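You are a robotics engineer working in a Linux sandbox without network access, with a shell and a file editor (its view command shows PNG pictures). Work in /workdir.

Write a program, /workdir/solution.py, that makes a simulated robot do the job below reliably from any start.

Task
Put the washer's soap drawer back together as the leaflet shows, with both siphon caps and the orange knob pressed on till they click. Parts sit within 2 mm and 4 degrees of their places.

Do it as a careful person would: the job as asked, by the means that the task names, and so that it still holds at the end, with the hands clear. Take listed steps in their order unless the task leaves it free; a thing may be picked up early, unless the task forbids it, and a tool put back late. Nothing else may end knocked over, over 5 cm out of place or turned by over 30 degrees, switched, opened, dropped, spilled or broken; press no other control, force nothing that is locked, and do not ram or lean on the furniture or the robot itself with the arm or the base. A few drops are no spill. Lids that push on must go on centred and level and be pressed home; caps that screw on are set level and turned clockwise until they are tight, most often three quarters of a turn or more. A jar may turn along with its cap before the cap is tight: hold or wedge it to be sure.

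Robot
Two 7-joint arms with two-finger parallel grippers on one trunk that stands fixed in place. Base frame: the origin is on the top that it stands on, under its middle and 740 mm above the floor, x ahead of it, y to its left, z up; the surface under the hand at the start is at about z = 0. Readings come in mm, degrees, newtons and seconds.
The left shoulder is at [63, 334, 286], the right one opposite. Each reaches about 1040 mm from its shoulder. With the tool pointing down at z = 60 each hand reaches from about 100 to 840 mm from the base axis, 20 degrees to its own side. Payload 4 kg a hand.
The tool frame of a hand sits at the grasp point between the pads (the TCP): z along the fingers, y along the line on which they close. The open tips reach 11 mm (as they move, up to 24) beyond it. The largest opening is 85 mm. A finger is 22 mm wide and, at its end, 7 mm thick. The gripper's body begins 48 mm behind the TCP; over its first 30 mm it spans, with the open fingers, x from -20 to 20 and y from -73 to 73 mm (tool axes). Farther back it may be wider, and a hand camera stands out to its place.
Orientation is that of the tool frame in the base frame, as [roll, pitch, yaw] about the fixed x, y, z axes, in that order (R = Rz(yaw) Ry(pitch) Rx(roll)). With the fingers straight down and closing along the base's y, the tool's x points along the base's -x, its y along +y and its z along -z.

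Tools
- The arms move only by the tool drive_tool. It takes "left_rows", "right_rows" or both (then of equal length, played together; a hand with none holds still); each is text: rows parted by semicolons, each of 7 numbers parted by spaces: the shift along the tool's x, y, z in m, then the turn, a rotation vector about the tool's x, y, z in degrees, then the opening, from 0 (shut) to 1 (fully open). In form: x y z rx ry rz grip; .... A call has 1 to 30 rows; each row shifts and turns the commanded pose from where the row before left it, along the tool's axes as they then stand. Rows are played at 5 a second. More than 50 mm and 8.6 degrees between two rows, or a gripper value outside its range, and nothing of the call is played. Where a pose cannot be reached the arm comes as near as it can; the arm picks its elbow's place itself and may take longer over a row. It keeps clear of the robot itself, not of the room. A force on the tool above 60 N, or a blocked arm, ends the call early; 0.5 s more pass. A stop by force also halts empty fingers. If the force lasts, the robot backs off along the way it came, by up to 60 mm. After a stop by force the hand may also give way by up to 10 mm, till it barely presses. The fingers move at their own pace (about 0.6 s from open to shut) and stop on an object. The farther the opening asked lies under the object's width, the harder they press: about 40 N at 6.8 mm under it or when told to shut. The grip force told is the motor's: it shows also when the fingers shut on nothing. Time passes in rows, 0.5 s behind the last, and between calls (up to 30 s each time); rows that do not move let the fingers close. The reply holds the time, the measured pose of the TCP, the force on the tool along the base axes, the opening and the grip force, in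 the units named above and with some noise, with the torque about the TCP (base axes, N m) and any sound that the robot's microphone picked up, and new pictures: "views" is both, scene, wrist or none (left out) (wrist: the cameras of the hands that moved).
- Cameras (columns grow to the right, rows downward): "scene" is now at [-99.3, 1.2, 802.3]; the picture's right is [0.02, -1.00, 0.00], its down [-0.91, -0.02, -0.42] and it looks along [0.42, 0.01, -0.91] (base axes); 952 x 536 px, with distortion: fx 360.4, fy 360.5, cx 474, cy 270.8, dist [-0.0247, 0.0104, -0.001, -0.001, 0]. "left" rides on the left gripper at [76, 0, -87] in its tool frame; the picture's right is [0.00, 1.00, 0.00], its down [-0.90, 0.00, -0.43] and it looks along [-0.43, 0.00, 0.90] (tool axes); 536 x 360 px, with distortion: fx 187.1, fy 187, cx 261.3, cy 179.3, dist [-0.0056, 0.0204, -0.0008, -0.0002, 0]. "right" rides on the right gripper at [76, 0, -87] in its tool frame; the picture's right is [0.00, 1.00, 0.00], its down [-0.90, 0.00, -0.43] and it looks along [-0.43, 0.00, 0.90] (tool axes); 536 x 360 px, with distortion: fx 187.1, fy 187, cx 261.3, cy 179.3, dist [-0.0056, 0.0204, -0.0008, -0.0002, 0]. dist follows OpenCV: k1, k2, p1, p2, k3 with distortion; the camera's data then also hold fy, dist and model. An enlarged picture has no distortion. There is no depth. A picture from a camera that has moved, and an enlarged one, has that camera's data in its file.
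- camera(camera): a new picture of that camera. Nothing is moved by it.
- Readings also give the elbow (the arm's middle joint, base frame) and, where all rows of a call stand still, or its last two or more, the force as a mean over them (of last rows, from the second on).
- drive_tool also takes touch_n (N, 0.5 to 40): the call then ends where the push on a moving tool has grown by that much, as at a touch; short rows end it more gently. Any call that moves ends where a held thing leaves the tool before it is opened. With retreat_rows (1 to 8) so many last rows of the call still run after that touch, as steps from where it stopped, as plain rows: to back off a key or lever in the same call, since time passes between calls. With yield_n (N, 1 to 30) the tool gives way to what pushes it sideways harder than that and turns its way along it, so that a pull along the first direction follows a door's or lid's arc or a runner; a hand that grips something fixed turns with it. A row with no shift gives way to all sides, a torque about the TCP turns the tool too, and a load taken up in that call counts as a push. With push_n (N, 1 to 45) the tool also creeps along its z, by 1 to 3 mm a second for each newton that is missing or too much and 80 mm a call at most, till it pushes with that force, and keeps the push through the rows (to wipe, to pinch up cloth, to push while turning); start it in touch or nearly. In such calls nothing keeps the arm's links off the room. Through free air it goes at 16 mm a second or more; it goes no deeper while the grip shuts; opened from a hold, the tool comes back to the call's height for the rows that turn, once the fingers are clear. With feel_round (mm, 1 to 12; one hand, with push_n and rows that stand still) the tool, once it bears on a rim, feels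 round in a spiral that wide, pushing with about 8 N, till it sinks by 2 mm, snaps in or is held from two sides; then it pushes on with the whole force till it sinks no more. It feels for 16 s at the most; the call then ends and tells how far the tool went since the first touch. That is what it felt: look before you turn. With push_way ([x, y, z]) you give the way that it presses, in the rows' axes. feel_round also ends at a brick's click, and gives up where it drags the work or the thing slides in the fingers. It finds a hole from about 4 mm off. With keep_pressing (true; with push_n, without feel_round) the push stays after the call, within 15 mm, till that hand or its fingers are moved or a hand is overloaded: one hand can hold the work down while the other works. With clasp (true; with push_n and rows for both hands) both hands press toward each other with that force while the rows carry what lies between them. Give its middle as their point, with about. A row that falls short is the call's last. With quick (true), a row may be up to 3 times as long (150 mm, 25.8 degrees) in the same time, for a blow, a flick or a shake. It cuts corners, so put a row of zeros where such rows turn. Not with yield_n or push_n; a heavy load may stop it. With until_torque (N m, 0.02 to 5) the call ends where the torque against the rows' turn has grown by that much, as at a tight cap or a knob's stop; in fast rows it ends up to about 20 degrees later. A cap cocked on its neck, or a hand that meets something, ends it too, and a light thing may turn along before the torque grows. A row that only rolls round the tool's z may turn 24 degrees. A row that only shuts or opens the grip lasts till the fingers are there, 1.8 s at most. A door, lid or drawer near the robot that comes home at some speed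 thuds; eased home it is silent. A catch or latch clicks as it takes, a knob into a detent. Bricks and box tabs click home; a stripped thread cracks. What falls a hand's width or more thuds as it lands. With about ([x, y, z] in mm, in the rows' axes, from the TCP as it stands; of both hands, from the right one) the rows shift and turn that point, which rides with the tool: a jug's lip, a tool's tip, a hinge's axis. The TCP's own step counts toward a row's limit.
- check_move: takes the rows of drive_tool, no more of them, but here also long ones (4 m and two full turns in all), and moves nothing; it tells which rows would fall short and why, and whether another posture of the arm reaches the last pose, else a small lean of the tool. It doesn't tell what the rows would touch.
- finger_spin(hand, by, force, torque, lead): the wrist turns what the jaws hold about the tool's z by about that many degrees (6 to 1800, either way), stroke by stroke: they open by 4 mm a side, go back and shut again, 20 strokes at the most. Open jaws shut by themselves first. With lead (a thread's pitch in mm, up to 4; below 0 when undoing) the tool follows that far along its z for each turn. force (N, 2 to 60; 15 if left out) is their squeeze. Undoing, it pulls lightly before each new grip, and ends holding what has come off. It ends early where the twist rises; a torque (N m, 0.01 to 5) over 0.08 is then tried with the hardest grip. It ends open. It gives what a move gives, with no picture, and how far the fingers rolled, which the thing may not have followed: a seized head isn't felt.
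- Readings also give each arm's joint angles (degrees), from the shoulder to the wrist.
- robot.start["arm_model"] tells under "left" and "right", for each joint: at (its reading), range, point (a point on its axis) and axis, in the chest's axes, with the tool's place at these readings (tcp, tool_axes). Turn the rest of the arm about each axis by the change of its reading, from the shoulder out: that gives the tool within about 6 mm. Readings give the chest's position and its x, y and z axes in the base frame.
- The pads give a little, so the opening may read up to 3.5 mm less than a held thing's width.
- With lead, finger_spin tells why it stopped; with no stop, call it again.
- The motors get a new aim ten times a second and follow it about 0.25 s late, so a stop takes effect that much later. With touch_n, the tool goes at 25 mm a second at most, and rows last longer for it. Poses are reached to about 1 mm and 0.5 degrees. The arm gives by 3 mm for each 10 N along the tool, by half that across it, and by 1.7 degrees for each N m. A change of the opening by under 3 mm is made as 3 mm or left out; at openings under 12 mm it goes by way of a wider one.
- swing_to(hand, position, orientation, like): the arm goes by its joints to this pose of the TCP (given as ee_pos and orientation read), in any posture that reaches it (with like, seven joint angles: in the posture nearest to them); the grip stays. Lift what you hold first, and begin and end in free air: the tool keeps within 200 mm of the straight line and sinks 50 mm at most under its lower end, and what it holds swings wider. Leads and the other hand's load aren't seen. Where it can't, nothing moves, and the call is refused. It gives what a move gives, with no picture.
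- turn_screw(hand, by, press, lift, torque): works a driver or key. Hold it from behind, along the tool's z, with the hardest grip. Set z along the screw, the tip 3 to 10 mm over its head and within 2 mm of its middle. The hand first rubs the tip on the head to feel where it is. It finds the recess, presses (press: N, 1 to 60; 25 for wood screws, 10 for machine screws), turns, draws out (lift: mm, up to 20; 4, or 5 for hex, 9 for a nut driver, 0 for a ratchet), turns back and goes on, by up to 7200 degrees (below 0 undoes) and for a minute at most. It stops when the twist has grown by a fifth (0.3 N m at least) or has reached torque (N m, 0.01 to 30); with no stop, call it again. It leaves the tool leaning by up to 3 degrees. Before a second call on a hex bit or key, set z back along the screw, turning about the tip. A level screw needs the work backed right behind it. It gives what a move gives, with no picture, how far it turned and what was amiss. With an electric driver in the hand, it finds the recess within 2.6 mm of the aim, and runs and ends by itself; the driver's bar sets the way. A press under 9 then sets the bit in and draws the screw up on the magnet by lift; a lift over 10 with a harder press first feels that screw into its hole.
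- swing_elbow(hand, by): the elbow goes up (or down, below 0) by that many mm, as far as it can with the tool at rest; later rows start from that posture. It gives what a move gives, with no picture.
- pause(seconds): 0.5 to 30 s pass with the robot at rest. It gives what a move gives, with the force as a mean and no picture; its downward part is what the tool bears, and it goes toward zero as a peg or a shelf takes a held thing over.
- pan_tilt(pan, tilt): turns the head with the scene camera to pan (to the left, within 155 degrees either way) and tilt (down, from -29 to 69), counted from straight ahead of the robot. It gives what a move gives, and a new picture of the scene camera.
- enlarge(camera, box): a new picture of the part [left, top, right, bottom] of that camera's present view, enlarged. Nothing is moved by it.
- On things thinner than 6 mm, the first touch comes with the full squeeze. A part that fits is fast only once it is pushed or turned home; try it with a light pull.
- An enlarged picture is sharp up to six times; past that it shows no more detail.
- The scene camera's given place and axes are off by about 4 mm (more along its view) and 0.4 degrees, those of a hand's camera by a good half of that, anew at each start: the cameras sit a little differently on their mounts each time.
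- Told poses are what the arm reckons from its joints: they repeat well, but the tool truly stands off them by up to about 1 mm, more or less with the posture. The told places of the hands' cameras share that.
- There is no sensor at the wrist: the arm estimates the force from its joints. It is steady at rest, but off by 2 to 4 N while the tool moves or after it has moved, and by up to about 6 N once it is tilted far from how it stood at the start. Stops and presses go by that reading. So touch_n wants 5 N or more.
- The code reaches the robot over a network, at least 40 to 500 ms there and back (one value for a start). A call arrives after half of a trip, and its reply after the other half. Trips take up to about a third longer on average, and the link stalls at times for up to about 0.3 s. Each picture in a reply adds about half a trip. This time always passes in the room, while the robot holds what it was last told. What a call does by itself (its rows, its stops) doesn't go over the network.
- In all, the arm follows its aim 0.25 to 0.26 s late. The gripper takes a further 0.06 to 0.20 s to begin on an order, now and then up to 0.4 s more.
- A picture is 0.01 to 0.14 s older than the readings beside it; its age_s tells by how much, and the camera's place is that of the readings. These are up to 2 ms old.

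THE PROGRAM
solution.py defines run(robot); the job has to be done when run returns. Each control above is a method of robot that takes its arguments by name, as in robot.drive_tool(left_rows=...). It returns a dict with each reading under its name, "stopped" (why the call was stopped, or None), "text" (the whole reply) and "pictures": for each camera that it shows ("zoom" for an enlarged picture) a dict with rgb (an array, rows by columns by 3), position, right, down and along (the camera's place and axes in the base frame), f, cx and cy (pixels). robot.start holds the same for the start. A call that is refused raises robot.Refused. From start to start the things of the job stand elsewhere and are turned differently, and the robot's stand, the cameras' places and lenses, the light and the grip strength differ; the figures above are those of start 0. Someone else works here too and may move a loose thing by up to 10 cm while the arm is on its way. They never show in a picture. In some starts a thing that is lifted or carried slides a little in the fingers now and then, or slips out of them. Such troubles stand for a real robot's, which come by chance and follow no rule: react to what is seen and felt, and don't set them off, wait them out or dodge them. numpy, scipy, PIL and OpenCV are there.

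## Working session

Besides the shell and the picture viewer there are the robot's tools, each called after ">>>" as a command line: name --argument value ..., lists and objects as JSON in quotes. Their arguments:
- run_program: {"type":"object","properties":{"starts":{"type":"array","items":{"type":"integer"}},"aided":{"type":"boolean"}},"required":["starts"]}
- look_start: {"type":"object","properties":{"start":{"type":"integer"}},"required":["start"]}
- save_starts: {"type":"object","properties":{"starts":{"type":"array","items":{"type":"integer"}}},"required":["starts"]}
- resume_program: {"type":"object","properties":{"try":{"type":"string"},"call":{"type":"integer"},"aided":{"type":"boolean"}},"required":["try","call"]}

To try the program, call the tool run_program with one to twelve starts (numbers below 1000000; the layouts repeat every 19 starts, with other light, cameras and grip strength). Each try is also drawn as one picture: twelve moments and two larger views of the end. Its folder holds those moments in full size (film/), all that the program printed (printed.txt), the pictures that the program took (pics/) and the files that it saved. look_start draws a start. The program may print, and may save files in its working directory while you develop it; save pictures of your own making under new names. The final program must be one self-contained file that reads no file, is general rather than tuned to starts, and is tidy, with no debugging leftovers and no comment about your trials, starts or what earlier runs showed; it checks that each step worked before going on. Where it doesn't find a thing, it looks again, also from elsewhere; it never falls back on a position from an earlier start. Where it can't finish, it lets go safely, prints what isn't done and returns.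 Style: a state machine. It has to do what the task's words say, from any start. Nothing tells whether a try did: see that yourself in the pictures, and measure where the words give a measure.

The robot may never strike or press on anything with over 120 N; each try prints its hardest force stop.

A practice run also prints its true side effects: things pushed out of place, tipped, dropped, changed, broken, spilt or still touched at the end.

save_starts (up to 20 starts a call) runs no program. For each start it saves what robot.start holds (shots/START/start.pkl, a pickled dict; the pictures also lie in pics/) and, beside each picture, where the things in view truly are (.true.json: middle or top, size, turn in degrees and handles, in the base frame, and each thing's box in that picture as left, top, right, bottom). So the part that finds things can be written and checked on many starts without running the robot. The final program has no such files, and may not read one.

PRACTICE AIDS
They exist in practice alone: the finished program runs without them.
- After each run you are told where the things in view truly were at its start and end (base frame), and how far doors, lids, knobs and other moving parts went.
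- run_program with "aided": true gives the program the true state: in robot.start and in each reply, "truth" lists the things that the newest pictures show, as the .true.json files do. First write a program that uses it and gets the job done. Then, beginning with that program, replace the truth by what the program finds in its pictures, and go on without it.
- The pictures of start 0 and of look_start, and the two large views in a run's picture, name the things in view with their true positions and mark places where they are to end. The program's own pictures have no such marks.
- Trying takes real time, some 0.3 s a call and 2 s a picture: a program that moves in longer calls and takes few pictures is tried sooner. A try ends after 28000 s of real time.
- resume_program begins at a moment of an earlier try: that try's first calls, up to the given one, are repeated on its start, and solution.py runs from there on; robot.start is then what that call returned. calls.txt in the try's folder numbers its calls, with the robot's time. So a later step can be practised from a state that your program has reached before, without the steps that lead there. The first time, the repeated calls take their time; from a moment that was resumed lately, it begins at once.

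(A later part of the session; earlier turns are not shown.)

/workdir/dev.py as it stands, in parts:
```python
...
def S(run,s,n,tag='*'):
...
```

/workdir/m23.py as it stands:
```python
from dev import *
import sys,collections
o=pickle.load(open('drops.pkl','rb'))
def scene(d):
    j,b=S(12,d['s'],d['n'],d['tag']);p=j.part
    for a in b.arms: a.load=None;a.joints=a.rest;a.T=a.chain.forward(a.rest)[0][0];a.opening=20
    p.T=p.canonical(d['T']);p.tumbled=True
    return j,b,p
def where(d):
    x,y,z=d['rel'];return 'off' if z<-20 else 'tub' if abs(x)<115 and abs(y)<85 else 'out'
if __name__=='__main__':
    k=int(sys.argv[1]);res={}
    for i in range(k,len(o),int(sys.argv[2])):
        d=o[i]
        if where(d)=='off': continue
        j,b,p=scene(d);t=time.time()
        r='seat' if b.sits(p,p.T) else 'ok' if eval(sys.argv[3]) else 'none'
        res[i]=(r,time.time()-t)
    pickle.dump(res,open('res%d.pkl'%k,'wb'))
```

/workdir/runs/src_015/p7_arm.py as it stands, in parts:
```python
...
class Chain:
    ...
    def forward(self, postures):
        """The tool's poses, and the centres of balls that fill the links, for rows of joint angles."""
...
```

```bash
cd /workdir && cat src/p2_solids.py && cat dev.py && cat seg.sh al.sh dl.sh lg.sh && ls runs | tail -30 && ls
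```

```text
# ------------------------------------------------------------ solid models

FACES, CORNERS = 12, 20


class Block:
    """A box in the frame `T`; `top` and `foot` draw its upper and lower face in by (dx, dy)."""

    SIDES = ((0, 1, 3, 2), (4, 6, 7, 5), (0, 4, 5, 1), (2, 3, 7, 6), (0, 2, 6, 4), (1, 5, 7, 3))

    def __init__(self, xs, ys, zs, top=(0, 0), foot=(0, 0), fillet=0.0, T=np.eye(4)):
        self.fillet = fillet
        self.corners = apply(T, [
            (x + sx * inset[0], y + sy * inset[1], z)
            for z, inset in zip(sorted(zs), (foot, top))
            for y, sy in zip(sorted(ys), (1, -1))
            for x, sx in zip(sorted(xs), (1, -1))])
        planes = []
        for side in self.SIDES:
            a, b, c, d = self.corners[list(side)]
            normal = unit(np.cross(c - a, d - b))
            normal *= np.sign(normal @ (a - self.corners.mean(0)))
            planes.append([*normal, normal @ a])
        self.planes = np.array(planes)

    def edges(self):
        """Yields both ends of each edge and the normals of its two faces."""
        for i, j in itertools.combinations(range(6), 2):
            ends = sorted(set(self.SIDES[i]) & set(self.SIDES[j]))
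            if len(ends) == 2:
                yield (*self.corners[ends], self.planes[i, :3], self.planes[j, :3])


class Round:
    """An upright cylinder or cone, with radii `rs` at the heights `zs`."""

    def __init__(self, centre, rs, zs):
        self.centre, self.rs, self.zs = np.array([*centre, 0.0]), rs, zs
        count = FACES - 2
        angles = np.arange(count) * 2 * np.pi / count
        ring = np.stack([np.cos(angles), np.sin(angles), 0 * angles], 1)
        self.corners = np.vstack([self.centre + r * ring + z * Z for r, z in zip(rs, zs)])
        inner = np.cos(np.pi / count) * np.array(rs)
        outward = unit(ring + np.roll(ring, 1, 0))
        normals = unit(outward * (zs[1] - zs[0]) + Z * (inner[0] - inner[1]))
        offsets = np.sum(normals * (self.centre + inner[0] * outward + zs[0] * Z), 1)
        self.planes = np.vstack([np.c_[normals, offsets], [0, 0, 1, zs[1]], [0, 0, -1, -zs[0]]])


class Solids:
    """Convex bodies as stacked planes and corners, for distance and line-of-sight tests."""

    def __init__(self, planes, corners):
        self.planes, self.corners = planes, corners
        self.low, self.high = corners.min(1), corners.max(1)

    @classmethod
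    def of(cls, bodies):
        return cls(np.reshape([np.resize(b.planes, (FACES, 4)) for b in bodies], (-1, FACES, 4)),
                   np.reshape([np.resize(b.corners, (CORNERS, 3)) for b in bodies], (-1, CORNERS, 3)))

    def moved(self, T):
        normals = self.planes[..., :3] @ T[:3, :3].T
        offsets = self.planes[..., 3] + normals @ T[:3, 3]
        return Solids(np.concatenate([normals, offsets[..., None]], -1), apply(T, self.corners))

    def __add__(self, other):
        return Solids(np.concatenate([self.planes, other.planes]), np.concatenate([self.corners, other.corners]))

    def gaps(self, points, within=100.0):
        """Distance of each point from the nearest body (below 0 inside), up to `within`."""
        gaps = np.full(len(points), float(within))
        if not len(points):
            return gaps
        near = np.all((self.low - within < points.max(0)) & (self.high + within > points.min(0)), 1)
        for planes, low, high in zip(self.planes[near], self.low[near], self.high[near]):
            boxed = np.linalg.norm(points - np.clip(points, low, high), axis=1)
            close = np.flatnonzero(boxed < gaps.clip(1e-9))
            heights = (points[close] @ planes[:, :3].T - planes[:, 3]).max(1)
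            gaps[close] = np.minimum(gaps[close], np.where(boxed[close] > 0, np.maximum(heights, boxed[close]), heights))
        return gaps

    def blocked(self, points, eye, margin=-0.15):
        """The share of each point's way to the eye at which it leaves the last body, grown by `margin`.

        It is 0 where the way is free. The eye's own housing blocks nothing.
        """
        shares = np.zeros(len(points))
        if not len(self.planes) or not len(points):
            return shares
        sights = eye - points
        rays, centres = unit(sights), (self.low + self.high) / 2
        radii = np.linalg.norm(self.high - centres, axis=1) + 1.5 * abs(margin)
        offside = np.sum((centres - eye) ** 2, 1)[:, None] - ((centres - eye) @ rays.T) ** 2
        apart = (self.planes[..., :3] @ eye - self.planes[..., 3]).max(1) > 8
        for planes, passing in zip(self.planes[apart], (offside < radii[:, None] ** 2)[apart]):
            close = np.flatnonzero(passing)
            rate = sights[close] @ planes[:, :3].T
            share = (planes[:, 3] + margin - points[close] @ planes[:, :3].T) / np.where(rate == 0, 1e-9, rate)
            enter, leave = np.where(rate < 0, share, 0).max(1).clip(0), np.where(rate >= 0, share, 1).min(1).clip(max=1)
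            shares[close] = np.maximum(shares[close], leave * (leave > enter))
        return shares

    def hide(self, points, eye, margin=-0.15):
        return self.blocked(points, eye, margin) > 0


NOTHING = Solids.of([])


class Shape:
    """A thing made of blocks and rounds, with the edges that a camera sees on it.

    `rings` are further circles (z, radius, depth) round its z axis: a groove, or
    the rim of a bore that is sunk by `depth` into the face at z.
    """

    def __init__(self, bodies, rings=(), spacing=3.0):
        self.solids = Solids.of(bodies)
        self.corners = np.vstack([b.corners for b in bodies])
        self.low, self.high = self.corners.min(0), self.corners.max(0)
        self.middle = (self.low + self.high) / 2
        self.rounds = [b for b in bodies if isinstance(b, Round)]
        self.spacing = spacing
        rows = [self._block_edges(b, Solids.of([o for o in bodies if o is not b]))
                for b in bodies if isinstance(b, Block)]
        circles = {(*b.centre[:2], z, r) for b in self.rounds for r, z in zip(b.rs, b.zs)}
        rows += [self._circle(*c) for c in sorted(circles)] + [self._circle(0, 0, *ring) for ring in rings]
        rows = np.vstack(rows)
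        rows = rows[self.solids.gaps(rows[:, :3], 1) > -0.1]
        self.points, self.tangents, self.faces_a, self.faces_b = np.split(rows[:, :12], 4, 1)
        self.fillets, self.depths = rows[:, 12:13], rows[:, 13:]

    def _block_edges(self, block, others):
        rows = []
        for a, b, face_a, face_b in block.edges():
            length = np.linalg.norm(b - a)
            if length >= 2.5:
                count = int(max(2, length / self.spacing))
                for share in (np.arange(count) + 0.5) / count:
                    rows.append([*(a + share * (b - a)), *unit(b - a), *face_a, *face_b, block.fillet, 0])
        rows = np.array(rows)
        keep = np.ones(len(rows), bool)
        if len(others.planes):
            for face, other in ((rows[:, 6:9], rows[:, 9:12]), (rows[:, 9:12], rows[:, 6:9])):
                beyond = rows[:, :3] + 0.1 * other
                flush = (others.gaps(beyond - 0.1 * face, 1) < 0) & (others.gaps(beyond + 0.1 * face, 1) > 0)
                keep &= ~flush
        return rows[keep]

    def _circle(self, x, y, z, radius, depth=0.0):
        rows = []
        for angle in np.linspace(0, 360, int(max(12, 2 * np.pi * radius / self.spacing)), endpoint=False):
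            ways = np.array([spin(Z * angle) @ X, Z, -Z])
            point = (x, y, z) + radius * ways[0]
            faces = ways[np.argsort(-self.solids.gaps(point + ways, 2))]
            sharp = self.solids.gaps(point + faces[1:2], 2)[0] > 0.3
            rows.append([*point, *np.cross(Z, ways[0]), *faces[0], *faces[int(sharp)], 0, depth])
        return np.array(rows)

    def outline(self, eye):
        """Points and tangents of the edges that show from `eye`, all in the shape's frame."""
        sight = unit(eye - self.points)
        corner = unit(self.faces_a + self.faces_b)
        rim = unit(np.cross(sight, self.tangents))
        rim *= np.sign(np.sum(rim * corner, 1))[:, None]
        on_rim = np.sum(self.faces_a * sight, 1) * np.sum(self.faces_b * sight, 1) < 0
        rounded = np.where(on_rim[:, None], rim, corner) - self.faces_a - self.faces_b
        probes, tangents = [self.points], [self.tangents]
        points = [self.points + self.fillets * rounded + self.depths * Z]
        for body in self.rounds:
            (r0, r1), (z0, z1) = body.rs, body.zs
            to_eye = eye - body.centre
            cosine = (r0 + (r1 - r0) * (to_eye[2] - z0) / (z1 - z0)) / max(np.hypot(*to_eye[:2]), 1e-6)
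            if abs(cosine) < 0.95:
                count = int(max(2, (z1 - z0) / self.spacing))
                shares = (np.arange(count)[:, None] + 0.5) / count
                for side in (-1, 1):
                    angle = np.arctan2(to_eye[1], to_eye[0]) + side * np.arccos(cosine)
                    out = np.array([np.cos(angle), np.sin(angle), 0])
                    a, b = body.centre + r0 * out + z0 * Z, body.centre + r1 * out + z1 * Z
                    points.append(a + shares * (b - a))
                    probes.append(points[-1])
                    tangents.append(np.tile(unit(b - a), (count, 1)))
        seen = ~self.solids.hide(np.vstack(probes), eye)
        return np.vstack(points)[seen], np.vstack(tangents)[seen]
import os
os.environ["OMP_NUM_THREADS"]="1";os.environ["OPENBLAS_NUM_THREADS"]="1"
import glob,time
from util import loadstart,loadpic,save,mosaic,lab,P,pickle,json
for f in sorted(glob.glob('/workdir/src/p[0-9a-z]_*.py')):
    exec(compile(open(f).read(),f,'exec'),globals())
np.set_printoptions(precision=2,suppress=True,linewidth=200)
def overlay(pic,items,k=2,hidden=NOTHING,crop=None):
    im=cv2.resize(pic.rgb,None,fx=k,fy=k,interpolation=cv2.INTER_CUBIC)
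    for shape,T in items:
        pts=apply(T,shape.outline(apply(invert(T),pic.eye))[0])
        pts=pts[~(hidden.hide(pts,pic.eye)|pic.cover.hide(pts,pic.eye,1.))]
        for u in pic.project(pts):
            if abs(u).max()<1e4: cv2.circle(im,tuple(np.rint(((u+.5)*k-.5)*8).astype(int).tolist()),6,(255,0,0),-1,cv2.LINE_AA,3)
    return im
def vec(T): return np.r_[T[:3,3],spin_vector(T[:3,:3])]
def R2(run,s,n): return pickle.load(open(f'/workdir/runs/{run:03d}_start{s}/{n}.pkl','rb'))
def prof(p,T,a,b,w=(0,0,0),thr=4):
    a=np.array(a,float);b=np.array(b,float);n=int(np.linalg.norm(b-a)/0.05)
    Xs=np.linspace(a,b,n);v=0
    for k in np.linspace(-1,1,7):
        uv=p.project(apply(T,Xs+k*np.array(w)));v=v+np.stack([ndimage.map_coordinates(p.rgb[...,c].astype(float),[uv[:,1],uv[:,0]],order=3) for c in range(3)],1)/7
    px=np.linalg.norm(uv[-1]-uv[0])/n
    g=ndimage.gaussian_filter1d(v,0.4/px,axis=0,order=1)/px;m=np.linalg.norm(g,axis=1)/1.73
    k=int(np.argmax(abs(b-a)))
    return ' '.join('%.1f(%+d)'%(Xs[i][k],m[i]*np.sign(g[i].sum())) for i in range(1,n-1) if m[i]>thr and m[i]>=m[i-1] and m[i]>m[i+1])
def truth(s,name):
    return [t for t in json.load(open(f'/workdir/shots/{s}/pics/000_scene.true.json'))['things'] if t['name']==name][0]
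NAMES={'yellow siphon cap':'yellow siphon cap','blue siphon cap':'blue siphon cap','orange knob':'orange release knob','long divider':'long grey divider','green gate':'green liquid gate','short divider':'short white divider','softener cover':'blue softener cover','drawer front':'white drawer front'}
class Fake:
    def __init__(s,n): s.start=loadstart(n)
def bench7(s):
    b=Bench(Fake(s))
    for a in b.arms: a.joints=a.rest; a.T=a.chain.forward(a.rest)[0][0]
    p=b._picture(R2(7,s,'s'),'scene')
    T=Fit(STATION,find_board(p),[p],(10,10,6,.4,.4,2),20).T
    T=shift(*T[:2,3])@turn(Z,yaw_of(T))
    z=b._picture(R2(7,s,'s_all'),'scene')
    ps=[z]+[Picture(R2(7,s,f'{n}{i}'),camera=n) for n in('left','right') for i in range(3)]
    b.mounts,b.tub=calibrate(STATION,T,ps)
    b.learn_white(z);b.find_leaflet(z)
    return b,z
def undump(f):
    d=pickle.load(open(glob.glob(f)[0],'rb'));ps=[]
    for x in d['pictures']:
        p=Picture.__new__(Picture);p.__dict__.update(x);p.cover=Solids(*x['cover']);ps.append(p)
    d['pictures']=ps;d['hidden']=Solids(*d['hidden']);return d
def D(run,s,n): return undump(f'/workdir/runs/{run:03d}_start{s}/d{n:04d}*.pkl')
def S(run,s,n,tag='*'):
    d=pickle.load(open(sorted(glob.glob(f'/workdir/runs/{run:03d}_start{s}/s{n:04d}_{tag}.pkl'))[0],'rb'))
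    r=Fake(s%19);r.start.update(d['model']);j=Job(r);b=j.bench
    b.tub,b.leaflet,b.mounts,b.white=d['tub'],d['leaflet'],d['mounts'],d['white']
    for p,x in zip(b.parts,d['parts']): p.__dict__.update(x)
    for a,x in zip(b.arms,d['arms']):
        a.__dict__.update(x);a.load=None if x['load'] is None else b.parts[x['load']]
    j.part=None if d['part'] is None else b.parts[d['part']];j.arm=None if d['arm'] is None else b.arms[d['arm']];j.target=d['target']
    g=d['grip'];j.grip=None if g is None else j.part.grips[g] if isinstance(g,int) else Grip(*g)
    j.extra=d.get('extra');return j,b
#!/bin/bash
# seg.sh run start from to [width]
awk -v a=$3 -v b=$4 '{n=substr($2,2)+0; if ($2 !~ /^#/ || (n>=a && n<=b)) print}' runs/$(printf %03d $1)_start$2/log.txt | grep -vE "anchor|RECOVER|LOCATE|INSPECT|CHOOSE" | sed -E 's/ +/ /g; s/drift \[[^]]*\]//; s/stopped( in row [0-9]+)? \((left|right) hand\): //; s/the force on the tool changed by as m[a-z]*/touch/; s/; the commanded[a-z ]*//' | cut -c1-${5:-190}
#!/bin/bash
# al.sh run start from to hand
python3 - "$@" <<'P'
import sys,re
r,s,a,b,h=sys.argv[1:6]
for l in open('/workdir/runs/%03d_start%s/all.txt'%(int(r),s)):
    if l[0]=='#': n=int(l[1:].split()[0]);head=' '.join(l.split()[:3])
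    elif int(a)<=n<=int(b) and l.strip()[0] in h: print(head,l.strip() if len(sys.argv)>6 else re.sub(r'q \[.*?\] ','',l.strip()))
P
#!/bin/bash
# dl.sh run : per part outcome after drops
python3 - $1 <<'P'
import glob,re,sys
for d in sorted(glob.glob('/workdir/runs/%03d_start*'%int(sys.argv[1])),key=lambda d:int(d.split('start')[-1])):
    L=open(d+'/log.txt').read().split('\n');ev={};st=part=None
    for l in L:
        m=re.match(r' *[\d.]+ #(\d+) ([A-Z_]+) (.*)',l)
        if m:
            st,part=m[2],m[3].split(' ')[0]
            if st in('SEARCH','BACK_OUT','DRAG'): ev.setdefault(part,[]).append(st[0]+m[1])
        m=re.match(r' *[\d.]+ #(\d+) +(!! SETBACK|!! GIVEUP|INDUCED|pick|Traceback)(.*)',l)
        if m:
            k=m[2]
            if k=='pick': t='rough' if 'skew [0. 0. 0.]' not in l else None
            elif k=='INDUCED': t='drop'
            elif k=='!! SETBACK': t=None if ev.get(part,[''])[-1]=='drop' else '%s#%s:%s'%(st.lower(),m[1],m[3].replace(' it ','').replace(' the ',' ').strip()[:22])
            else: t=k
            if t: ev.setdefault(part,[]).append(t)
    print('==',d.split('start')[-1],L[-2][:40],'| clean:',' '.join(p+'*'*(len(e)>1) for p,e in ev.items() if e[0]=='drop' and not any(':' in x or 'rough' in x for x in e)))
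    for p,e in ev.items():
        if e[0]!='drop' or any(':' in x or 'rough' in x for x in e): print('   ',p,' '.join(e))
P
#!/bin/bash
# lg.sh run : setbacks with context
for d in $(ls -d runs/$(printf %03d $1)_start* | sort -V); do echo "== $d $(tail -1 $d/log.txt)"; awk '/^ *[0-9.]+ #[0-9]+ [A-Z_]+ /{st=$3" "$4} /SETBACK|SLID|thud|BACK_OUT|Traceback|Error|pop|limit/{s=$0; sub(/^ +/,"",s); gsub(/ +/," ",s); if (s~/SLID/) {sub(/chg.*vs grip/,"",s)}; sub(/stopped \((left|right) hand\): /,"",s); sub(/; the commanded pose.* one/,"",s); print "  ["st"] " substr(s,1,'${2:-150}')}' $d/log.txt; done
012_start0
012_start1
012_start11
012_start12
012_start13
012_start14
012_start15
012_start17
012_start18
012_start7
012_start8
012_start9
013_start1
014_start1
015_start1
015_start10
015_start12
015_start13
015_start14
015_start16
015_start2
015_start3
015_start4
015_start5
015_start6
015_start7
sol_010.py
src_011
src_012
src_015
__pycache__
al.sh
build.sh
cfg_drop.py
cfg_hull.py
dev.py
dl.sh
draw.py
drops.pkl
ed.py
kin0.py
legF.pkl
legs.pkl
lg.sh
m1.py
m10.py
m11.py
m12.py
m13.py
m14.py
m15.py
m16.py
m17.py
m18.py
m19.py
m2.py
m20.py
m21.py
m22.py
m23.py
m24.py
m25.py
m26.py
m27.py
m28.py
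m29.py
m3.py
m4.py
m5.py
m6.py
m7.py
m8.py
m9.py
pics
res0.pkl
res1.pkl
runs
seg.sh
shots
solution.py
src
stack.py
start0
t1.py
t2.py
toy.py
util.py
v
```

```bash
cd /workdir && cat m28.py m29.py | head -80; grep -h REFUSED runs/01[25]_start*/log.txt | sed -E 's/\{.*//; s/^ *[0-9.]+ #[0-9]+ +//; s/[0-9]+(\.[0-9]+)?/N/g' | sort | uniq -c | sort -rn | cut -c1-400
```

```text
from dev import *
import re
rows=[]
for d in sorted(glob.glob('runs/01[25]_start*')):
    run,s=int(d[5:8]),int(d.split('start')[1])
    j,b=S(run,s,0,'survey');arms={a.name:a for a in b.arms}
    calls=[];cur=None
    for l in open(d+'/all.txt'):
        if l[0]=='#':
            w=l.split(' ',3);cur=dict(n=int(w[0][1:]),t=float(w[1]),f=w[2],k=eval(w[3]));calls.append(cur)
        else: cur[l.strip()[0]]=np.array(eval(re.search(r'q (\[.*?\])',l)[1]))
    ev=[(calls[i-1],c['k'],1,c) for i,c in enumerate(calls) if c['f']=='swing_to' and i]
    for l in open(d+'/log.txt'):
        if 'REFUSED swing_to' in l:
            n=int(l.split()[1][1:]);ev.append(([c for c in calls if c['n']<=n][-1],eval(l[l.index('{'):]),0,None))
    for c,k,ok,after in ev:
        a=arms[k['hand']];o=b.other(a);q0=c[a.name[0]];q1=np.array(k['like']);o.joints=c[o.name[0]];o.T=o.chain.forward(o.joints)[0][0]
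        rows.append(dict(run=run,s=s,n=c['n'],hand=a.name,q0=q0,q1=q1,qo=o.joints,ok=ok,dt=after and after['t']-c['t'],err=after and abs(after[a.name[0]]-q1).max()))
pickle.dump(rows,open('legs.pkl','wb'));print(len(rows),sum(1-r['ok'] for r in rows))
from dev import *
rows=pickle.load(open('legs.pkl','rb'));j,b=S(15,1,0,'survey');arms={a.name:a for a in b.arms}
for a in b.arms: a.opening=20;a.load=None
F=[];pts=arms['left'].outline()
rng=np.random.default_rng(0)
rows=[r for r in rows if not r['ok'] or rng.random()<.45]
for r in rows:
    a=arms[r['hand']];o=b.other(a);o.joints=r['qo'];o.T=o.chain.forward(o.joints)[0][0]
    Q=np.linspace(r['q0'],r['q1'],21);T,B=a.chain.forward(Q);P=T[:,:3,3]
    dev=max(distance(t,blend(T[0],T[-1],i/20))[1] for i,t in enumerate(T))
    tilt=[angle_between(t[:3,2],-Z) for t in T]
    placed=pts@T[:,:3,:3].swapaxes(1,2)+T[:,None,:3,3]
    own=(np.linalg.norm(placed[:,:,None]-B[:,None,:7],axis=3)-50).min()
    F.append([r['ok'],np.linalg.norm(P-np.linspace(P[0],P[-1],21),axis=1).max(),min(P[0,2],P[-1,2])-P[:,2].min(),dev,max(tilt)-max(tilt[0],tilt[-1]),
      a.link_room(Q,o.solids()).min(),o.solids().gaps(placed.reshape(-1,3),150).min(),a.link_room(Q,MAST+BOOM).min(),(MAST+BOOM).gaps(placed.reshape(-1,3),150).min(),a.pedestal().gaps(placed.reshape(-1,3),150).min(),own,abs(Q[-1]-Q[0]).max(),abs(Q[-1,6]-Q[0,6]),Q[:,3].max(),abs(Q[:,5]).min(),r['err'] or 0])
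F=np.array(F);pickle.dump((rows,F),open('legF.pkl','wb'))
for i,n in enumerate('ok bow sink dev tilt l-o h-o l-m h-m h-p own dq dq7 j4 j6 err'.split()):
    print(n.ljust(5),np.percentile(F[F[:,0]==1,i],[0,1,10,50,90,99,100]).round(),np.percentile(F[F[:,0]==0,i],[0,10,50,90,100]).round())
     84 REFUSED swing_to it found no way there; nothing moved 
```

```bash
cd /workdir && ./seg.sh 15 3 500 575 200; cat ed.py draw.py | head -70
```

```text
 988.8 #502 hunt spot [271. 249. 30.] truth [309.0, 237.0, 18.0] 76
 988.8 #502 measure green gate sup 0.88 [638, 130] mid [308.73 237.87 19.85] rot [ 2.65 76.06 -3.5 ] 
 988.8 #502 pick right cost 15.7 grip [-14.45 0. 40.51 0. 105. 0. ] 78 False skew [0. 0. 0.] open 85 slant 1 cpu 10
1019.3 #506 pre sup 0.79 n 181 chg [ 0.4 -0.73 0.04 -0. 0.01 0.12] 
1019.3 #506 TAKE green gate
1022.0 #508 pre sup 0.76 n 181 chg [-0.11 0.42 0.03 -0.01 0.01 0. ] 
1025.3 #510 > drive_tool right {'touch_n': 8.0} touch [] p [314.6, 238.4, 64.1] F [-2.0, -0.9, 1.2] w 85.7
1028.5 #512 !! SETBACK the fingers met something
1037.4 #515 at {'green ': ([309, 238, 18], [309.0, 237.0, 18.0])}
1037.4 #515 SEARCH green gate
1062.6 #528 hunt spot [270. 242. 30.] truth [309.0, 237.0, 18.0] 76
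1062.6 #528 measure green gate sup 0.85 [687, 154] mid [309.59 238. 18.72] rot [109.86 -3.89 138.69] 
1062.6 #528 pick right cost 16.4 grip [-14.45 0. 17.51 142.8 -0. 109.58] 78 False skew [0. 0. 0.] open 85 slant 2 cpu 14
1088.9 #531 pre sup 0.81 n 191 chg [-0.19 -0.38 0.09 -0.01 -0.03 0.02] 
1088.9 #531 TAKE green gate
1091.6 #533 pre sup 0.80 n 191 chg [ 0.23 0.05 0.07 -0.01 -0.04 -0.05] 
1101.0 #537 HAND_OVER green gate
1105.5 #538 > swing_to right {} the held thing left the tool['heard: thud'] p [260.4, 221.2, 140.8] F [-1.2, 0.1, 0.7] w 13.2
1105.5 #538 !! SETBACK a swing was stopped: the held thing left the tool
1105.5 #538 REFUSED swing_to it found no way there; nothing moved {'hand': 'right', 'position': [66.02731427638685, 220.31076107941368, 107.54629713590293], 'orientation': [179.8441047199541, 14.79951
1108.2 #539 !! SETBACK it slipped out of the fingers
1116.2 #543 at {'green ': ([275, 241, 11], [275.0, 240.0, 11.0])}
1134.4 #553 measure green gate sup 0.75 [440, 90] mid [273.85 239.6 13.21] rot [-28.31 87.39 27.93] 
1134.4 #553 measure short divider sup 0.94 [385] mid [315.65 329.43 36.04] rot [ 4.13 -0.12 179.81] 
1134.4 #553 pick left cost 18.7 grip [ 14.45 0. 17.51 142.8 0. -109.58] 78 False skew [0. 0. 0.] open 85 slant 16 cpu 7
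1157.1 #558 pre sup 0.82 n 182 chg [ 1.34 -0.92 0.04 -0. 0.02 -0.08] 
1157.1 #558 TAKE green gate
1159.9 #560 pre sup 0.90 n 182 chg [ 0.39 0.41 0.05 -0.02 0.03 0.1 ] 
1169.4 #564 HAND_OVER green gate
1169.4 #564 REFUSED swing_to it found no way there; nothing moved {'hand': 'left', 'position': [275.4244289880246, -120.91082282074115, 138.7768413290023], 'orientation': [-149.5543529263874, 33.48545
1173.7 #565 > swing_to left {} the held thing left the tool['heard: thud'] p [272.2, 210.9, 122.4] F [0.3, -1.1, 0.8] w 22.1
1173.7 #565 !! SETBACK a swing was stopped: the held thing left the tool
1173.7 #565 !! GIVEUP green gate
1175.5 #566 END real 1682 cpu 226
def sub(p,a,b,n=1):
    p='/workdir/src/'+p;s=open(p).read()
    assert s.count(a)>=1,(p,a[:60])
    assert n==0 or s.count(a)==n,(p,a[:60],s.count(a))
    open(p,'w').write(s.replace(a,b))
def between(p,a,b,new):
    p='/workdir/src/'+p;s=open(p).read()
    i=s.index(a);j=s.index(b,i) if b else len(s)
    open(p,'w').write(s[:i]+new+s[j:])
from m23 import *
COL={'yellow':(235,210,40),'blue':(50,110,220),'orange':(250,130,20),'grey':(130,130,140),'green':(50,170,70),'white':(255,190,220)}
def render(b,p,size=190,half=75,extra=None,sight=(0.35,0.2,-1)):
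    c=p.middle();f=unit(sight);r=unit(np.cross(f,Z)) ;dn=np.cross(f,r)
    half=max(half,p.size.max()*.62)
    u,v=np.meshgrid(*[np.linspace(-half,half,size)]*2);O=c-400*f+u.reshape(-1,1)*r+v.reshape(-1,1)*dn
    depth=np.full(len(O),1e9);im=np.zeros((len(O),3))
    items=[(TABLE.moved(b.tub),(220,190,140)),(Solids.of(BOARD_BODIES).moved(b.tub),(60,100,90)),(Solids.of(CLEATS+RACKS).moved(b.tub),(170,120,70)),(TUB.solids.moved(b.tub),(235,235,235)),(LEAFLET.solids.moved(b.leaflet),(255,255,255))]+[(q.solids(),COL[q.colour] if q is p else np.array(COL[q.colour])*.55+60) for q in b.parts]+(extra or [])
    for S_,col in items:
        for pl,lo,hi in zip(S_.planes,S_.low,S_.high):
            if np.linalg.norm(np.cross(np.clip(c,lo,hi)-c,f))>half*2.2: continue
            rate=pl[:,:3]@f;t=(pl[:,3]-O@pl[:,:3].T)/np.where(rate==0,1e-9,rate)
            e=np.where(rate<0,t,-1e9);k=e.argmax(1);e=e.max(1);l=np.where(rate>=0,t,1e9).min(1)
            m=(l>e)&(e<depth);depth[m]=e[m];im[m]=np.outer(.55+.45*np.clip(pl[k[m],:3]@unit((-.3,.5,1)),0,1),col)
    return im.reshape(size,size,3).astype(np.uint8)
def sheet(ims,name='v/a.png',n=8):
    s=ims[0].shape[0];M=np.zeros((-(-len(ims)//n)*s,n*s,3),np.uint8)
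    for i,im in enumerate(ims): M[i//n*s:i//n*s+s,i%n*s:i%n*s+s]=im
    cv2.imwrite(name,M[:,:,::-1])
if __name__=='__main__':
    res={**pickle.load(open('res0.pkl','rb')),**pickle.load(open('res1.pkl','rb'))};ims=[]
    ids=sorted([i for i in res if res[i][0] in sys.argv[1].split(',')],key=lambda i:(o[i]['part'],where(o[i])))
    for i in ids[::max(1,-(-len(ids)//48))]:
        j,b,p=scene(o[i]);im=render(b,p);cv2.putText(im,'%d %s'%(i,res[i][0]),(2,12),0,.45,(255,0,0));ims.append(im)
    sheet(ims)
```

```bash
cd /workdir && grep -h "left the tool" runs/01[0-5]_start*/log.txt | grep ">" | sed -E 's/.*> //; s/stopped[^:]*: //; s/ p \[.*F \[[^]]*\]//' | cut -c1-150 | sort | uniq -c | sort -rn | head -30; ./seg.sh 15 7 395 420 220
```

```text
      6 drive_tool right {} the held thing left the tool; the comma [] w 0.0
      5 swing_to right {} the held thing left the tool; the commanded pose ['heard: thud'] w 0.0
      2 swing_to right {} the held thing left the tool; the commanded pose [] w 0.0
      2 drive_tool left {} the held thing left the tool; the comman [] w 0.0
      1 swing_to right {} the held thing left the tool; the commanded pose ['heard: thud, thud'] w 0.0
      1 swing_to right {} the held thing left the tool; the commanded pose ['heard: thud'] w 13.2
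      1 swing_to left {} the held thing left the tool; the commanded pose  ['heard: thud'] w 22.1
      1 drive_tool right {} the held thing left the tool; the comma [] w 45.8
      1 drive_tool right {} the held thing left the tool; the comma [] w 4.0
      1 drive_tool right {'touch_n': 8.0} the held thing left the tool; the comm [] w 0.0
      1 drive_tool left {} the held thing left the tool; the comman [] w 21.7
 806.5 #395 pre sup 0.94 n 337 chg [-0.89 1.22 0.15 0.02 0.01 -0.01] 
 806.5 #395 TAKE long divider
 809.4 #397 pre sup 0.93 n 321 chg [-0.19 0.11 0.11 0.04 -0. 0.01] 
 820.1 #402 HAND_OVER long divider
 821.8 #403 REFUSED swing_to it found no way there; nothing moved {'hand': 'right', 'position': [309.62138145718797, 200.88879142136, 150.0793928959922], 'orientation': [-180.0, 45.0, -90.00000000000001], 'like': [51.229
 823.4 #404 REFUSED swing_to it found no way there; nothing moved {'hand': 'right', 'position': [309.62138145718797, 200.88879142136, 150.0793928959922], 'orientation': [-180.0, 45.0, -90.00000000000001], 'like': [51.229
 827.4 #405 REFUSED swing_to it found no way there; nothing moved {'hand': 'right', 'position': [309.62138145718797, 200.88879142136, 150.0793928959922], 'orientation': [-180.0, 45.0, -90.00000000000001], 'like': [51.229
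 831.4 #406 REFUSED swing_to it found no way there; nothing moved {'hand': 'right', 'position': [309.62138145718797, 200.88879142136, 150.0793928959922], 'orientation': [-180.0, 45.0, -90.00000000000001], 'like': [51.229
 833.4 #407 > swing_to right {} the held thing left the tool['heard: thud, thud'] p [615.9, -238.2, 437.1] F [-1.1, 3.2, -2.4] w 0.0
 833.4 #407 !! SETBACK it slipped out of the fingers
 837.6 #408 > swing_to right {} None ['heard: thud, thud'] p [369.5, -328.7, 451.4] F [-1.7, 0.6, -0.4] w 0.0
 837.6 #409 at {'long d': (None, [1236.0, 805.0, -734.0])}
 837.6 #409 SEARCH long divider
 837.6 #413 REFUSED swing_to it found no way there; nothing moved {'hand': 'right', 'position': [46.87395205035134, -286.4296124166264, 232.63703529161126], 'orientation': [-155.1956265488942, -10.58462347319436, -153.74
 847.6 #414 REFUSED swing_to it found no way there; nothing moved {'hand': 'right', 'position': [46.87395205035134, -286.4296124166264, 232.63703529161126], 'orientation': [-155.1956265488942, -10.58462347319436, -153.74
 850.1 #415 REFUSED swing_to it found no way there; nothing moved {'hand': 'right', 'position': [46.87395205035134, -286.4296124166264, 232.63703529161126], 'orientation': [-155.1956265488942, -10.58462347319436, -153.74
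 852.9 #416 REFUSED swing_to it found no way there; nothing moved {'hand': 'right', 'position': [46.87395205035134, -286.4296124166264, 232.63703529161126], 'orientation': [-155.1956265488942, -10.58462347319436, -153.74
 856.4 #417 REFUSED swing_to it found no way there; nothing moved {'hand': 'right', 'position': [46.87395205035134, -286.4296124166264, 232.63703529161126], 'orientation': [-155.1956265488942, -10.58462347319436, -153.74
 856.4 #417 !! SETBACK the right arm finds no clear way
 862.2 #419 at {'long d': (None, [1236.0, 805.0, -734.0])}
 862.2 #419 SEARCH long divider
```

```bash
cd /workdir && cat > m30.py <<'E'
from dev import *
rows=pickle.load(open('legs.pkl','rb'));j,b=S(15,1,0,'survey');arms={a.name:a for a in b.arms}
ok=[r for r in rows if r['ok']]
dq=np.array([abs(r['q1']-r['q0']).max() for r in ok]);dt=np.array([r['dt'] for r in ok])
dp=np.array([np.linalg.norm(np.diff(arms[r['hand']].chain.forward(np.linspace(r['q0'],r['q1'],8))[0][:,:3,3],axis=0),axis=1).sum() for r in ok])
for lo,hi in((0,10),(10,20),(20,40),(40,60),(60,90),(90,130),(130,180),(180,400)):
    m=(dq>=lo)&(dq<hi);print(lo,hi,m.sum(),np.percentile(dt[m],[2,10,50]).round(1),np.percentile(dp[m],[10,50,90]).round())
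for r in ok:
    if r['err']>12: print(r['run'],r['s'],r['n'],r['hand'][0],'err %.0f'%r['err'],r['q0'].round().astype(int),r['q1'].round().astype(int))
print(arms['left'].chain.limits.T,arms['right'].chain.limits.T)
E
python3 m30.py
```

```text
0 10 52 [1.  1.1 1.3] [21. 49. 80.]
10 20 164 [1.4 1.6 2. ] [ 46. 101. 185.]
20 40 778 [2.  2.3 2.7] [ 60. 341. 460.]
40 60 1560 [2.7 2.9 3.5] [206. 395. 550.]
60 90 872 [3.7 3.9 4.9] [109. 480. 659.]
90 130 274 [5.2 5.6 6.4] [ 78. 376. 596.]
130 180 66 [5.4 7.5 8. ] [ 70. 242. 502.]
180 400 5 [10.6 10.6 11. ] [189. 242. 556.]
12 0 9 l err 20 [ 17   7   0 124 -24  46  20] [-35   0   0  80   0 100   0]
12 0 16 r err 13 [ 68  16  -2 115  24  34   7] [  0   0   0  80   0 100   0]
12 1 1 r err 14 [-14  17 -47  90  12  78 145] [  0   0   0  80   0 100   0]
12 1 9 l err 26 [ 40   4   4 127 -16  35 -28] [-35   0   0  80   0 100   0]
12 1 16 r err 19 [ 68  11  -4 124  33  33 -15] [  0   0   0  80   0 100   0]
12 1 408 r err 16 [ 68  14  -4 128  20  57  72] [  0   0   0  80   0 100   0]
12 11 9 l err 29 [ 40   5   4 126 -16  35 -29] [-35   0   0  80   0 100   0]
12 11 16 r err 16 [ 68  11  -3 123  34  33 -18] [  0   0   0  80   0 100   0]
12 11 468 r err 13 [ 68  14  -3 128  20  57  72] [  0   0   0  80   0 100   0]
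12 12 17 r err 18 [ 59  10  -3 119  19  46   1] [  0   0   0  80   0 100   0]
12 12 443 r err 17 [ 65  15  -1 135  24  56 102] [  0   0   0  80   0 100   0]
12 13 1 r err 13 [-34  34 -72  90  32  80 140] [  0   0   0  80   0 100   0]
12 13 17 r err 18 [ 66  10  -5 118  18  47   7] [  0   0   0  80   0 100   0]
12 13 144 r err 13 [ 45  10   2 123 -71  34 -75] [  0   0   0  80   0 100   0]
12 13 447 r err 14 [ 53  16  -1 117   0  47 -54] [  0   0   0  80   0 100   0]
12 13 455 r err 25 [ 74   7  -5 138  18  56  66] [  0   0   0  80   0 100   0]
12 14 9 l err 29 [ 40   5   4 126 -16  35 -30] [-35   0   0  80   0 100   0]
12 14 16 r err 15 [ 67  11  -4 123  34  34 -18] [  0   0   0  80   0 100   0]
12 14 227 l err 12 [-12  11   1 135 -36  43  -9] [-35   0   0  80   0 100   0]
12 14 464 r err 91 [ 14   4  -1 131   4  60  10] [  63    8    0  116  -10   43 -146]
12 14 490 r err 15 [ 54   7  -2 114   7  66   2] [  0   0   0  80   0 100   0]
12 14 539 l err 15 [ 11  14   1  92 -14  70 -51] [-35   0   0  80   0 100   0]
12 14 549 l err 17 [ 13  10   1  99 -16  61 -37] [-35   0   0  80   0 100   0]
12 15 1 r err 13 [-16  16 -50  84  12  86 146] [  0   0   0  80   0 100   0]
12 15 9 l err 30 [ 33  -1  -6 132 -17  35 -26] [-35   0   0  80   0 100   0]
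12 15 16 r err 16 [ 67   9  -6 123  22  34  12] [  0   0   0  80   0 100   0]
12 15 53 r err 14 [ 51  14   2 117 -70  30  99] [  0   0   0  80   0 100   0]
12 15 159 l err 16 [16 10 -4 96  5 74 13] [-35   0   0  80   0 100   0]
12 15 433 r err 13 [ 82  12   2 130  15  57  67] [  0   0   0  80   0 100   0]
12 17 9 l err 21 [ 19   8   0 122 -24  46  19] [-35   0   0  80   0 100   0]
12 17 16 r err 14 [ 68  16  -2 116  26  34   0] [  0   0   0  80   0 100   0]
12 18 9 l err 30 [ 33   4  -2 123 -10  48 -30] [-35   0   0  80   0 100   0]
12 18 49 r err 14 [ 55  19   0 111 -67  27  92] [  0   0   0  80   0 100   0]
12 18 133 r err 13 [ 55  19   1 111 -68  27  92] [  0   0   0  80   0 100   0]
12 18 177 l err 15 [ 14   8  -4 100   5  72  15] [-35   0   0  80   0 100   0]
12 18 524 l err 13 [ -91  -21 -133  104   -8   67   22] [-35   0   0  80   0 100   0]
12 7 9 l err 12 [ 27  13   0 117 -24  47  17] [-35   0   0  80   0 100   0]
12 7 16 r err 19 [ 69  11  -3 124  35  33 -19] [  0   0   0  80   0 100   0]
12 7 176 r err 13 [  4  12   1 134   0  33   7] [ 50  38   0  80   0  63 -50]
12 7 343 l err 18 [-11   2  10 131 -12  53   5] [-35   0   0  80   0 100   0]
12 7 447 l err 18 [-3  3  4 91  1 83  4] [-35   0   0  80   0 100   0]
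12 7 506 r err 13 [ 58  17  -2 131  24  57  99] [  0   0   0  80   0 100   0]
12 8 1 r err 14 [-44  40 -87  94  40  85 134] [  0   0   0  80   0 100   0]
12 8 16 r err 15 [ 55   8  -4 124  16  35  28] [  0   0   0  80   0 100   0]
12 8 48 r err 12 [ 38  15   1 117 -67  38 105] [  0   0   0  80   0 100   0]
12 8 461 r err 19 [ 77  11  -3 134  19  56  77] [  0   0   0  80   0 100   0]
12 9 9 l err 27 [ 24   0  -4 131 -16  35 -28] [-35   0   0  80   0 100   0]
12 9 407 l err 18 [-5  2  5 93  1 82  6] [-35   0   0  80   0 100   0]
15 1 1 r err 13 [-14  17 -47  90  12  78 145] [  0   0   0  80   0 100   0]
15 1 9 l err 25 [ 40   4   4 127 -16  35 -28] [-35   0   0  80   0 100   0]
15 1 16 r err 20 [ 68  11  -4 124  32  33 -14] [  0   0   0  80   0 100   0]
15 1 410 l err 12 [-12  11   1 135 -36  43  -9] [-35   0   0  80   0 100   0]
15 1 465 l err 14 [ -5   9   0 131 -50  57 -48] [-35   0   0  80   0 100   0]
15 1 689 r err 32 [ 81   4  -9 141  69  42  81] [  0   0   0  80   0 100   0]
15 10 9 l err 30 [ 33   0  -7 131 -16  35 -27] [-35   0   0  80   0 100   0]
15 10 16 r err 15 [ 71   8  -2 125  24  32   9] [  0   0   0  80   0 100   0]
15 10 417 r err 14 [ 48  15   1 114 -65  32  95] [  0   0   0  80   0 100   0]
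15 10 440 l err 16 [ 53  20  -2 118   2  42 -56] [-35   0   0  80   0 100   0]
15 10 704 l err 14 [  1  11  -1 139 -55  55 -73] [-35   0   0  80   0 100   0]
15 10 719 r err 18 [ 82  13   2 130  16  58  67] [  0   0   0  80   0 100   0]
15 12 1 r err 12 [116 -39  76  96  37  94 139] [  0   0   0  80   0 100   0]
15 12 17 r err 16 [ 60  10  -2 120  19  46   1] [  0   0   0  80   0 100   0]
15 12 133 l err 24 [-73   0 -76 116 -28  65  99] [-35   0   0  80   0 100   0]
15 12 309 r err 15 [ 32  11   2 122 -66  42 109] [  0   0   0  80   0 100   0]
15 12 361 l err 13 [  7  11   0 138 -79  40 -83] [-35   0   0  80   0 100   0]
15 12 404 l err 15 [16  8  1 89  4 80 42] [-35   0   0  80   0 100   0]
15 12 436 l err 14 [ 13  10  -2 130 -60  46 -58] [-35   0   0  80   0 100   0]
15 12 474 l err 14 [ 53  17  -1 134  45  28  81] [-35   0   0  80   0 100   0]
15 12 591 l err 24 [-27   0   8  80   0 100   0] [ 22  -1   6 109  37  61  31]
15 12 592 l err 12 [ -1   0 -17 108  37  61  31] [ 72  -2   4 137  74  22  62]
15 12 622 l err 18 [ 25   6   3 108  42  67  21] [-35   0   0  80   0 100   0]
15 12 696 r err 16 [ 66  15   0 135  24  56 102] [  0   0   0  80   0 100   0]
15 12 760 l err 20 [ 42  -3 -13   9  52 109 -59] [-35   0   0  80   0 100   0]
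15 13 1 r err 13 [-34  34 -72  90  32  80 140] [  0   0   0  80   0 100   0]
15 13 17 r err 13 [ 66  10  -5 118  18  47   7] [  0   0   0  80   0 100   0]
15 13 187 r err 13 [ 44  10   1 124 -71  33 105] [  0   0   0  80   0 100   0]
15 13 197 l err 13 [ 43  18  -2 126  -2  40  -1] [-35   0   0  80   0 100   0]
15 14 9 l err 28 [ 39   5   4 126 -16  35 -29] [-35   0   0  80   0 100   0]
15 14 16 r err 18 [ 68  11  -4 123  35  33 -18] [  0   0   0  80   0 100   0]
15 14 379 l err 12 [-12  11   1 135 -36  44  -9] [-35   0   0  80   0 100   0]
15 14 419 r err 26 [ 38  25  -2  54 -49  65 -29] [  51   34    0  115 -103   27  -47]
15 14 486 l err 16 [ 48  21  -5 115   8  42 122] [-35   0   0  80   0 100   0]
15 16 16 r err 15 [ 63  14  -1 114  18  47   6] [  0   0   0  80   0 100   0]
15 16 331 r err 18 [153 -45 146  80  -1 100 154] [157 -64 164  74  -3  96 160]
15 16 335 r err 13 [ 30  10  39  77  21 109  41] [  0   0   0  80   0 100   0]
15 16 345 r err 18 [153 -45 146  80  -1 100 154] [157 -64 164  74  -3  96 160]
15 16 349 r err 13 [ 30   9  39  77  21 109  41] [  0   0   0  80   0 100   0]
15 16 705 r err 24 [  3   0   4  80   0 100   0] [ 52   0   0 130  10  36  66]
15 16 750 l err 16 [ 15   8  -2 139 -68  42 -50] [-35   0   0  80   0 100   0]
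15 16 765 r err 17 [ 69   8  -6 136  18  55  60] [  0   0   0  80   0 100   0]
15 2 1 r err 14 [-35  35 -79  82  34  90 138] [  0   0   0  80   0 100   0]
15 2 9 l err 13 [ 33  16  -1 112 -23  48  15] [-35   0   0  80   0 100   0]
15 2 16 r err 13 [ 64  13   0 114  17  47   7] [  0   0   0  80   0 100   0]
15 2 387 l err 15 [ 61  15  -1 101   9  59  87] [-35   0   0  80   0 100   0]
15 2 575 l err 14 [10 13  1 88  4 76 48] [-35   0   0  80   0 100   0]
15 2 679 l err 15 [14 10 -1 90  5 78 42] [-35   0   0  80   0 100   0]
15 3 9 l err 18 [ 33   8   3 122 -25  46  21] [-35   0   0  80   0 100   0]
15 3 16 r err 17 [ 69   7  -5 126  25  33   4] [  0   0   0  80   0 100   0]
15 3 71 r err 47 [ 44  20  -8 110  26  22 -52] [ 43  32  -4 115 -42  39 -49]
15 3 198 r err 15 [ 51  14   2 118 -71  30 -80] [  0   0   0  80   0 100   0]
15 3 366 r err 17 [ 55  12   4 118 -69  29 -85] [  0   0   0  80   0 100   0]
15 3 371 l err 16 [ 21  14  -1 120 -16  58 -84] [-35   0   0  80   0 100   0]
15 3 435 l err 13 [ 48  21  -5 116   3  43 124] [-35   0   0  80   0 100   0]
15 3 479 l err 29 [ 10  -1  12 134 -14  50 -14] [-35   0   0  80   0 100   0]
15 3 503 l err 23 [ 11   5   6 128  -9  54 -89] [-35   0   0  80   0 100   0]
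15 3 523 l err 20 [ 22   8  -2 123   1  57  29] [-35   0   0  80   0 100   0]
15 3 537 r err 102 [ 67  51   1  61  -2  68 -70] [ 47  33   0  98 -59  51  74]
15 3 564 l err 64 [-21  22 -40 132   2  40 125] [ 11  31   2 111 -37  65  28]
15 4 9 l err 16 [ 22   8   3 123 -25  47  20] [-35   0   0  80   0 100   0]
15 4 16 r err 13 [ 68  15  -2 116  26  34   2] [  0   0   0  80   0 100   0]
15 4 591 l err 17 [-24   0  11  80   0 100   0] [ 15   0   6 103  -6  59  53]
15 4 736 l err 39 [ 53   4  -6 123   1  53  30] [-35   0   0  80   0 100   0]
15 5 9 l err 20 [ 18   8   1 123 -24  46  20] [-35   0   0  80   0 100   0]
15 5 384 l err 13 [-27   0   8  80   0 100   0] [ 56   1   0 118   8  55  94]
15 5 570 r err 16 [ 45   5   4 104  35  65  30] [  0   0   0  80   0 100   0]
15 5 595 l err 12 [ 23  19  -5 111  -4  48  67] [-35   0   0  80   0 100   0]
15 5 740 l err 15 [ 19  12  -7  90  10  78 -23] [-35   0   0  80   0 100   0]
15 6 9 l err 21 [ 31  10   0 117 -10  49 -32] [-35   0   0  80   0 100   0]
15 6 16 r err 12 [ 69  16  -2 116  28  34  -2] [  0   0   0  80   0 100   0]
15 6 459 l err 13 [ 50  24  -2 130  46  39 100] [-35   0   0  80   0 100   0]
15 6 508 r err 13 [ 32   9   1 118 -50  43  93] [  0   0   0  80   0 100   0]
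15 7 9 l err 15 [ 27  13   0 117 -24  47  17] [-35   0   0  80   0 100   0]
15 7 16 r err 16 [ 68  11  -3 124  35  33 -19] [  0   0   0  80   0 100   0]
15 7 376 l err 14 [  6  12  -4 101 -38  57  10] [-35   0   0  80   0 100   0]
15 7 406 r err 39 [ 40   1  46  88 -27  33 -18] [  8  17   9 124 -73  65 -36]
15 7 407 r err 36 [ 38   4  40 100 -35  34 -23] [  0   0   0  80   0 100   0]
15 7 417 r err 21 [ 68 -10  40 112 -40  91  94] [  0   0   0  80   0 100   0]
15 7 449 l err 29 [ -44   12  110  130  -10   80 -102] [-35   0   0  80   0 100   0]
15 7 507 l err 18 [-11   2  11 131 -12  53   5] [-35   0   0  80   0 100   0]
15 7 717 l err 14 [  38   24   -1   98    1   63 -125] [-35   0   0  80   0 100   0]
15 7 724 l err 24 [-102    1    7  136   -4   61  -99] [-35   0   0  80   0 100   0]
15 7 731 l err 15 [-59   1 -24  79   0 100   0] [-107    0    0  136   -4   60   76]
15 7 732 l err 17 [-93   0  15 137  -4  60  77] [-35   0   0  80   0 100   0]
15 7 904 r err 14 [ 58  17  -2 131  25  57  98] [  0   0   0  80   0 100   0]
15 7 928 r err 14 [ 66  15  -4 129  22  55  78] [  0   0   0  80   0 100   0]
15 7 982 r err 25 [ 77   6  -3 141  30  47  84] [  0   0   0  80   0 100   0]
[[-175. -126. -175.    2. -175. -117. -175.]
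 [ 175.  126.  175.  145.  175.  117.  175.]] [[-175. -126. -175.    2. -175. -117. -175.]
 [ 175.  126.  175.  145.  175.  117.  175.]]
```

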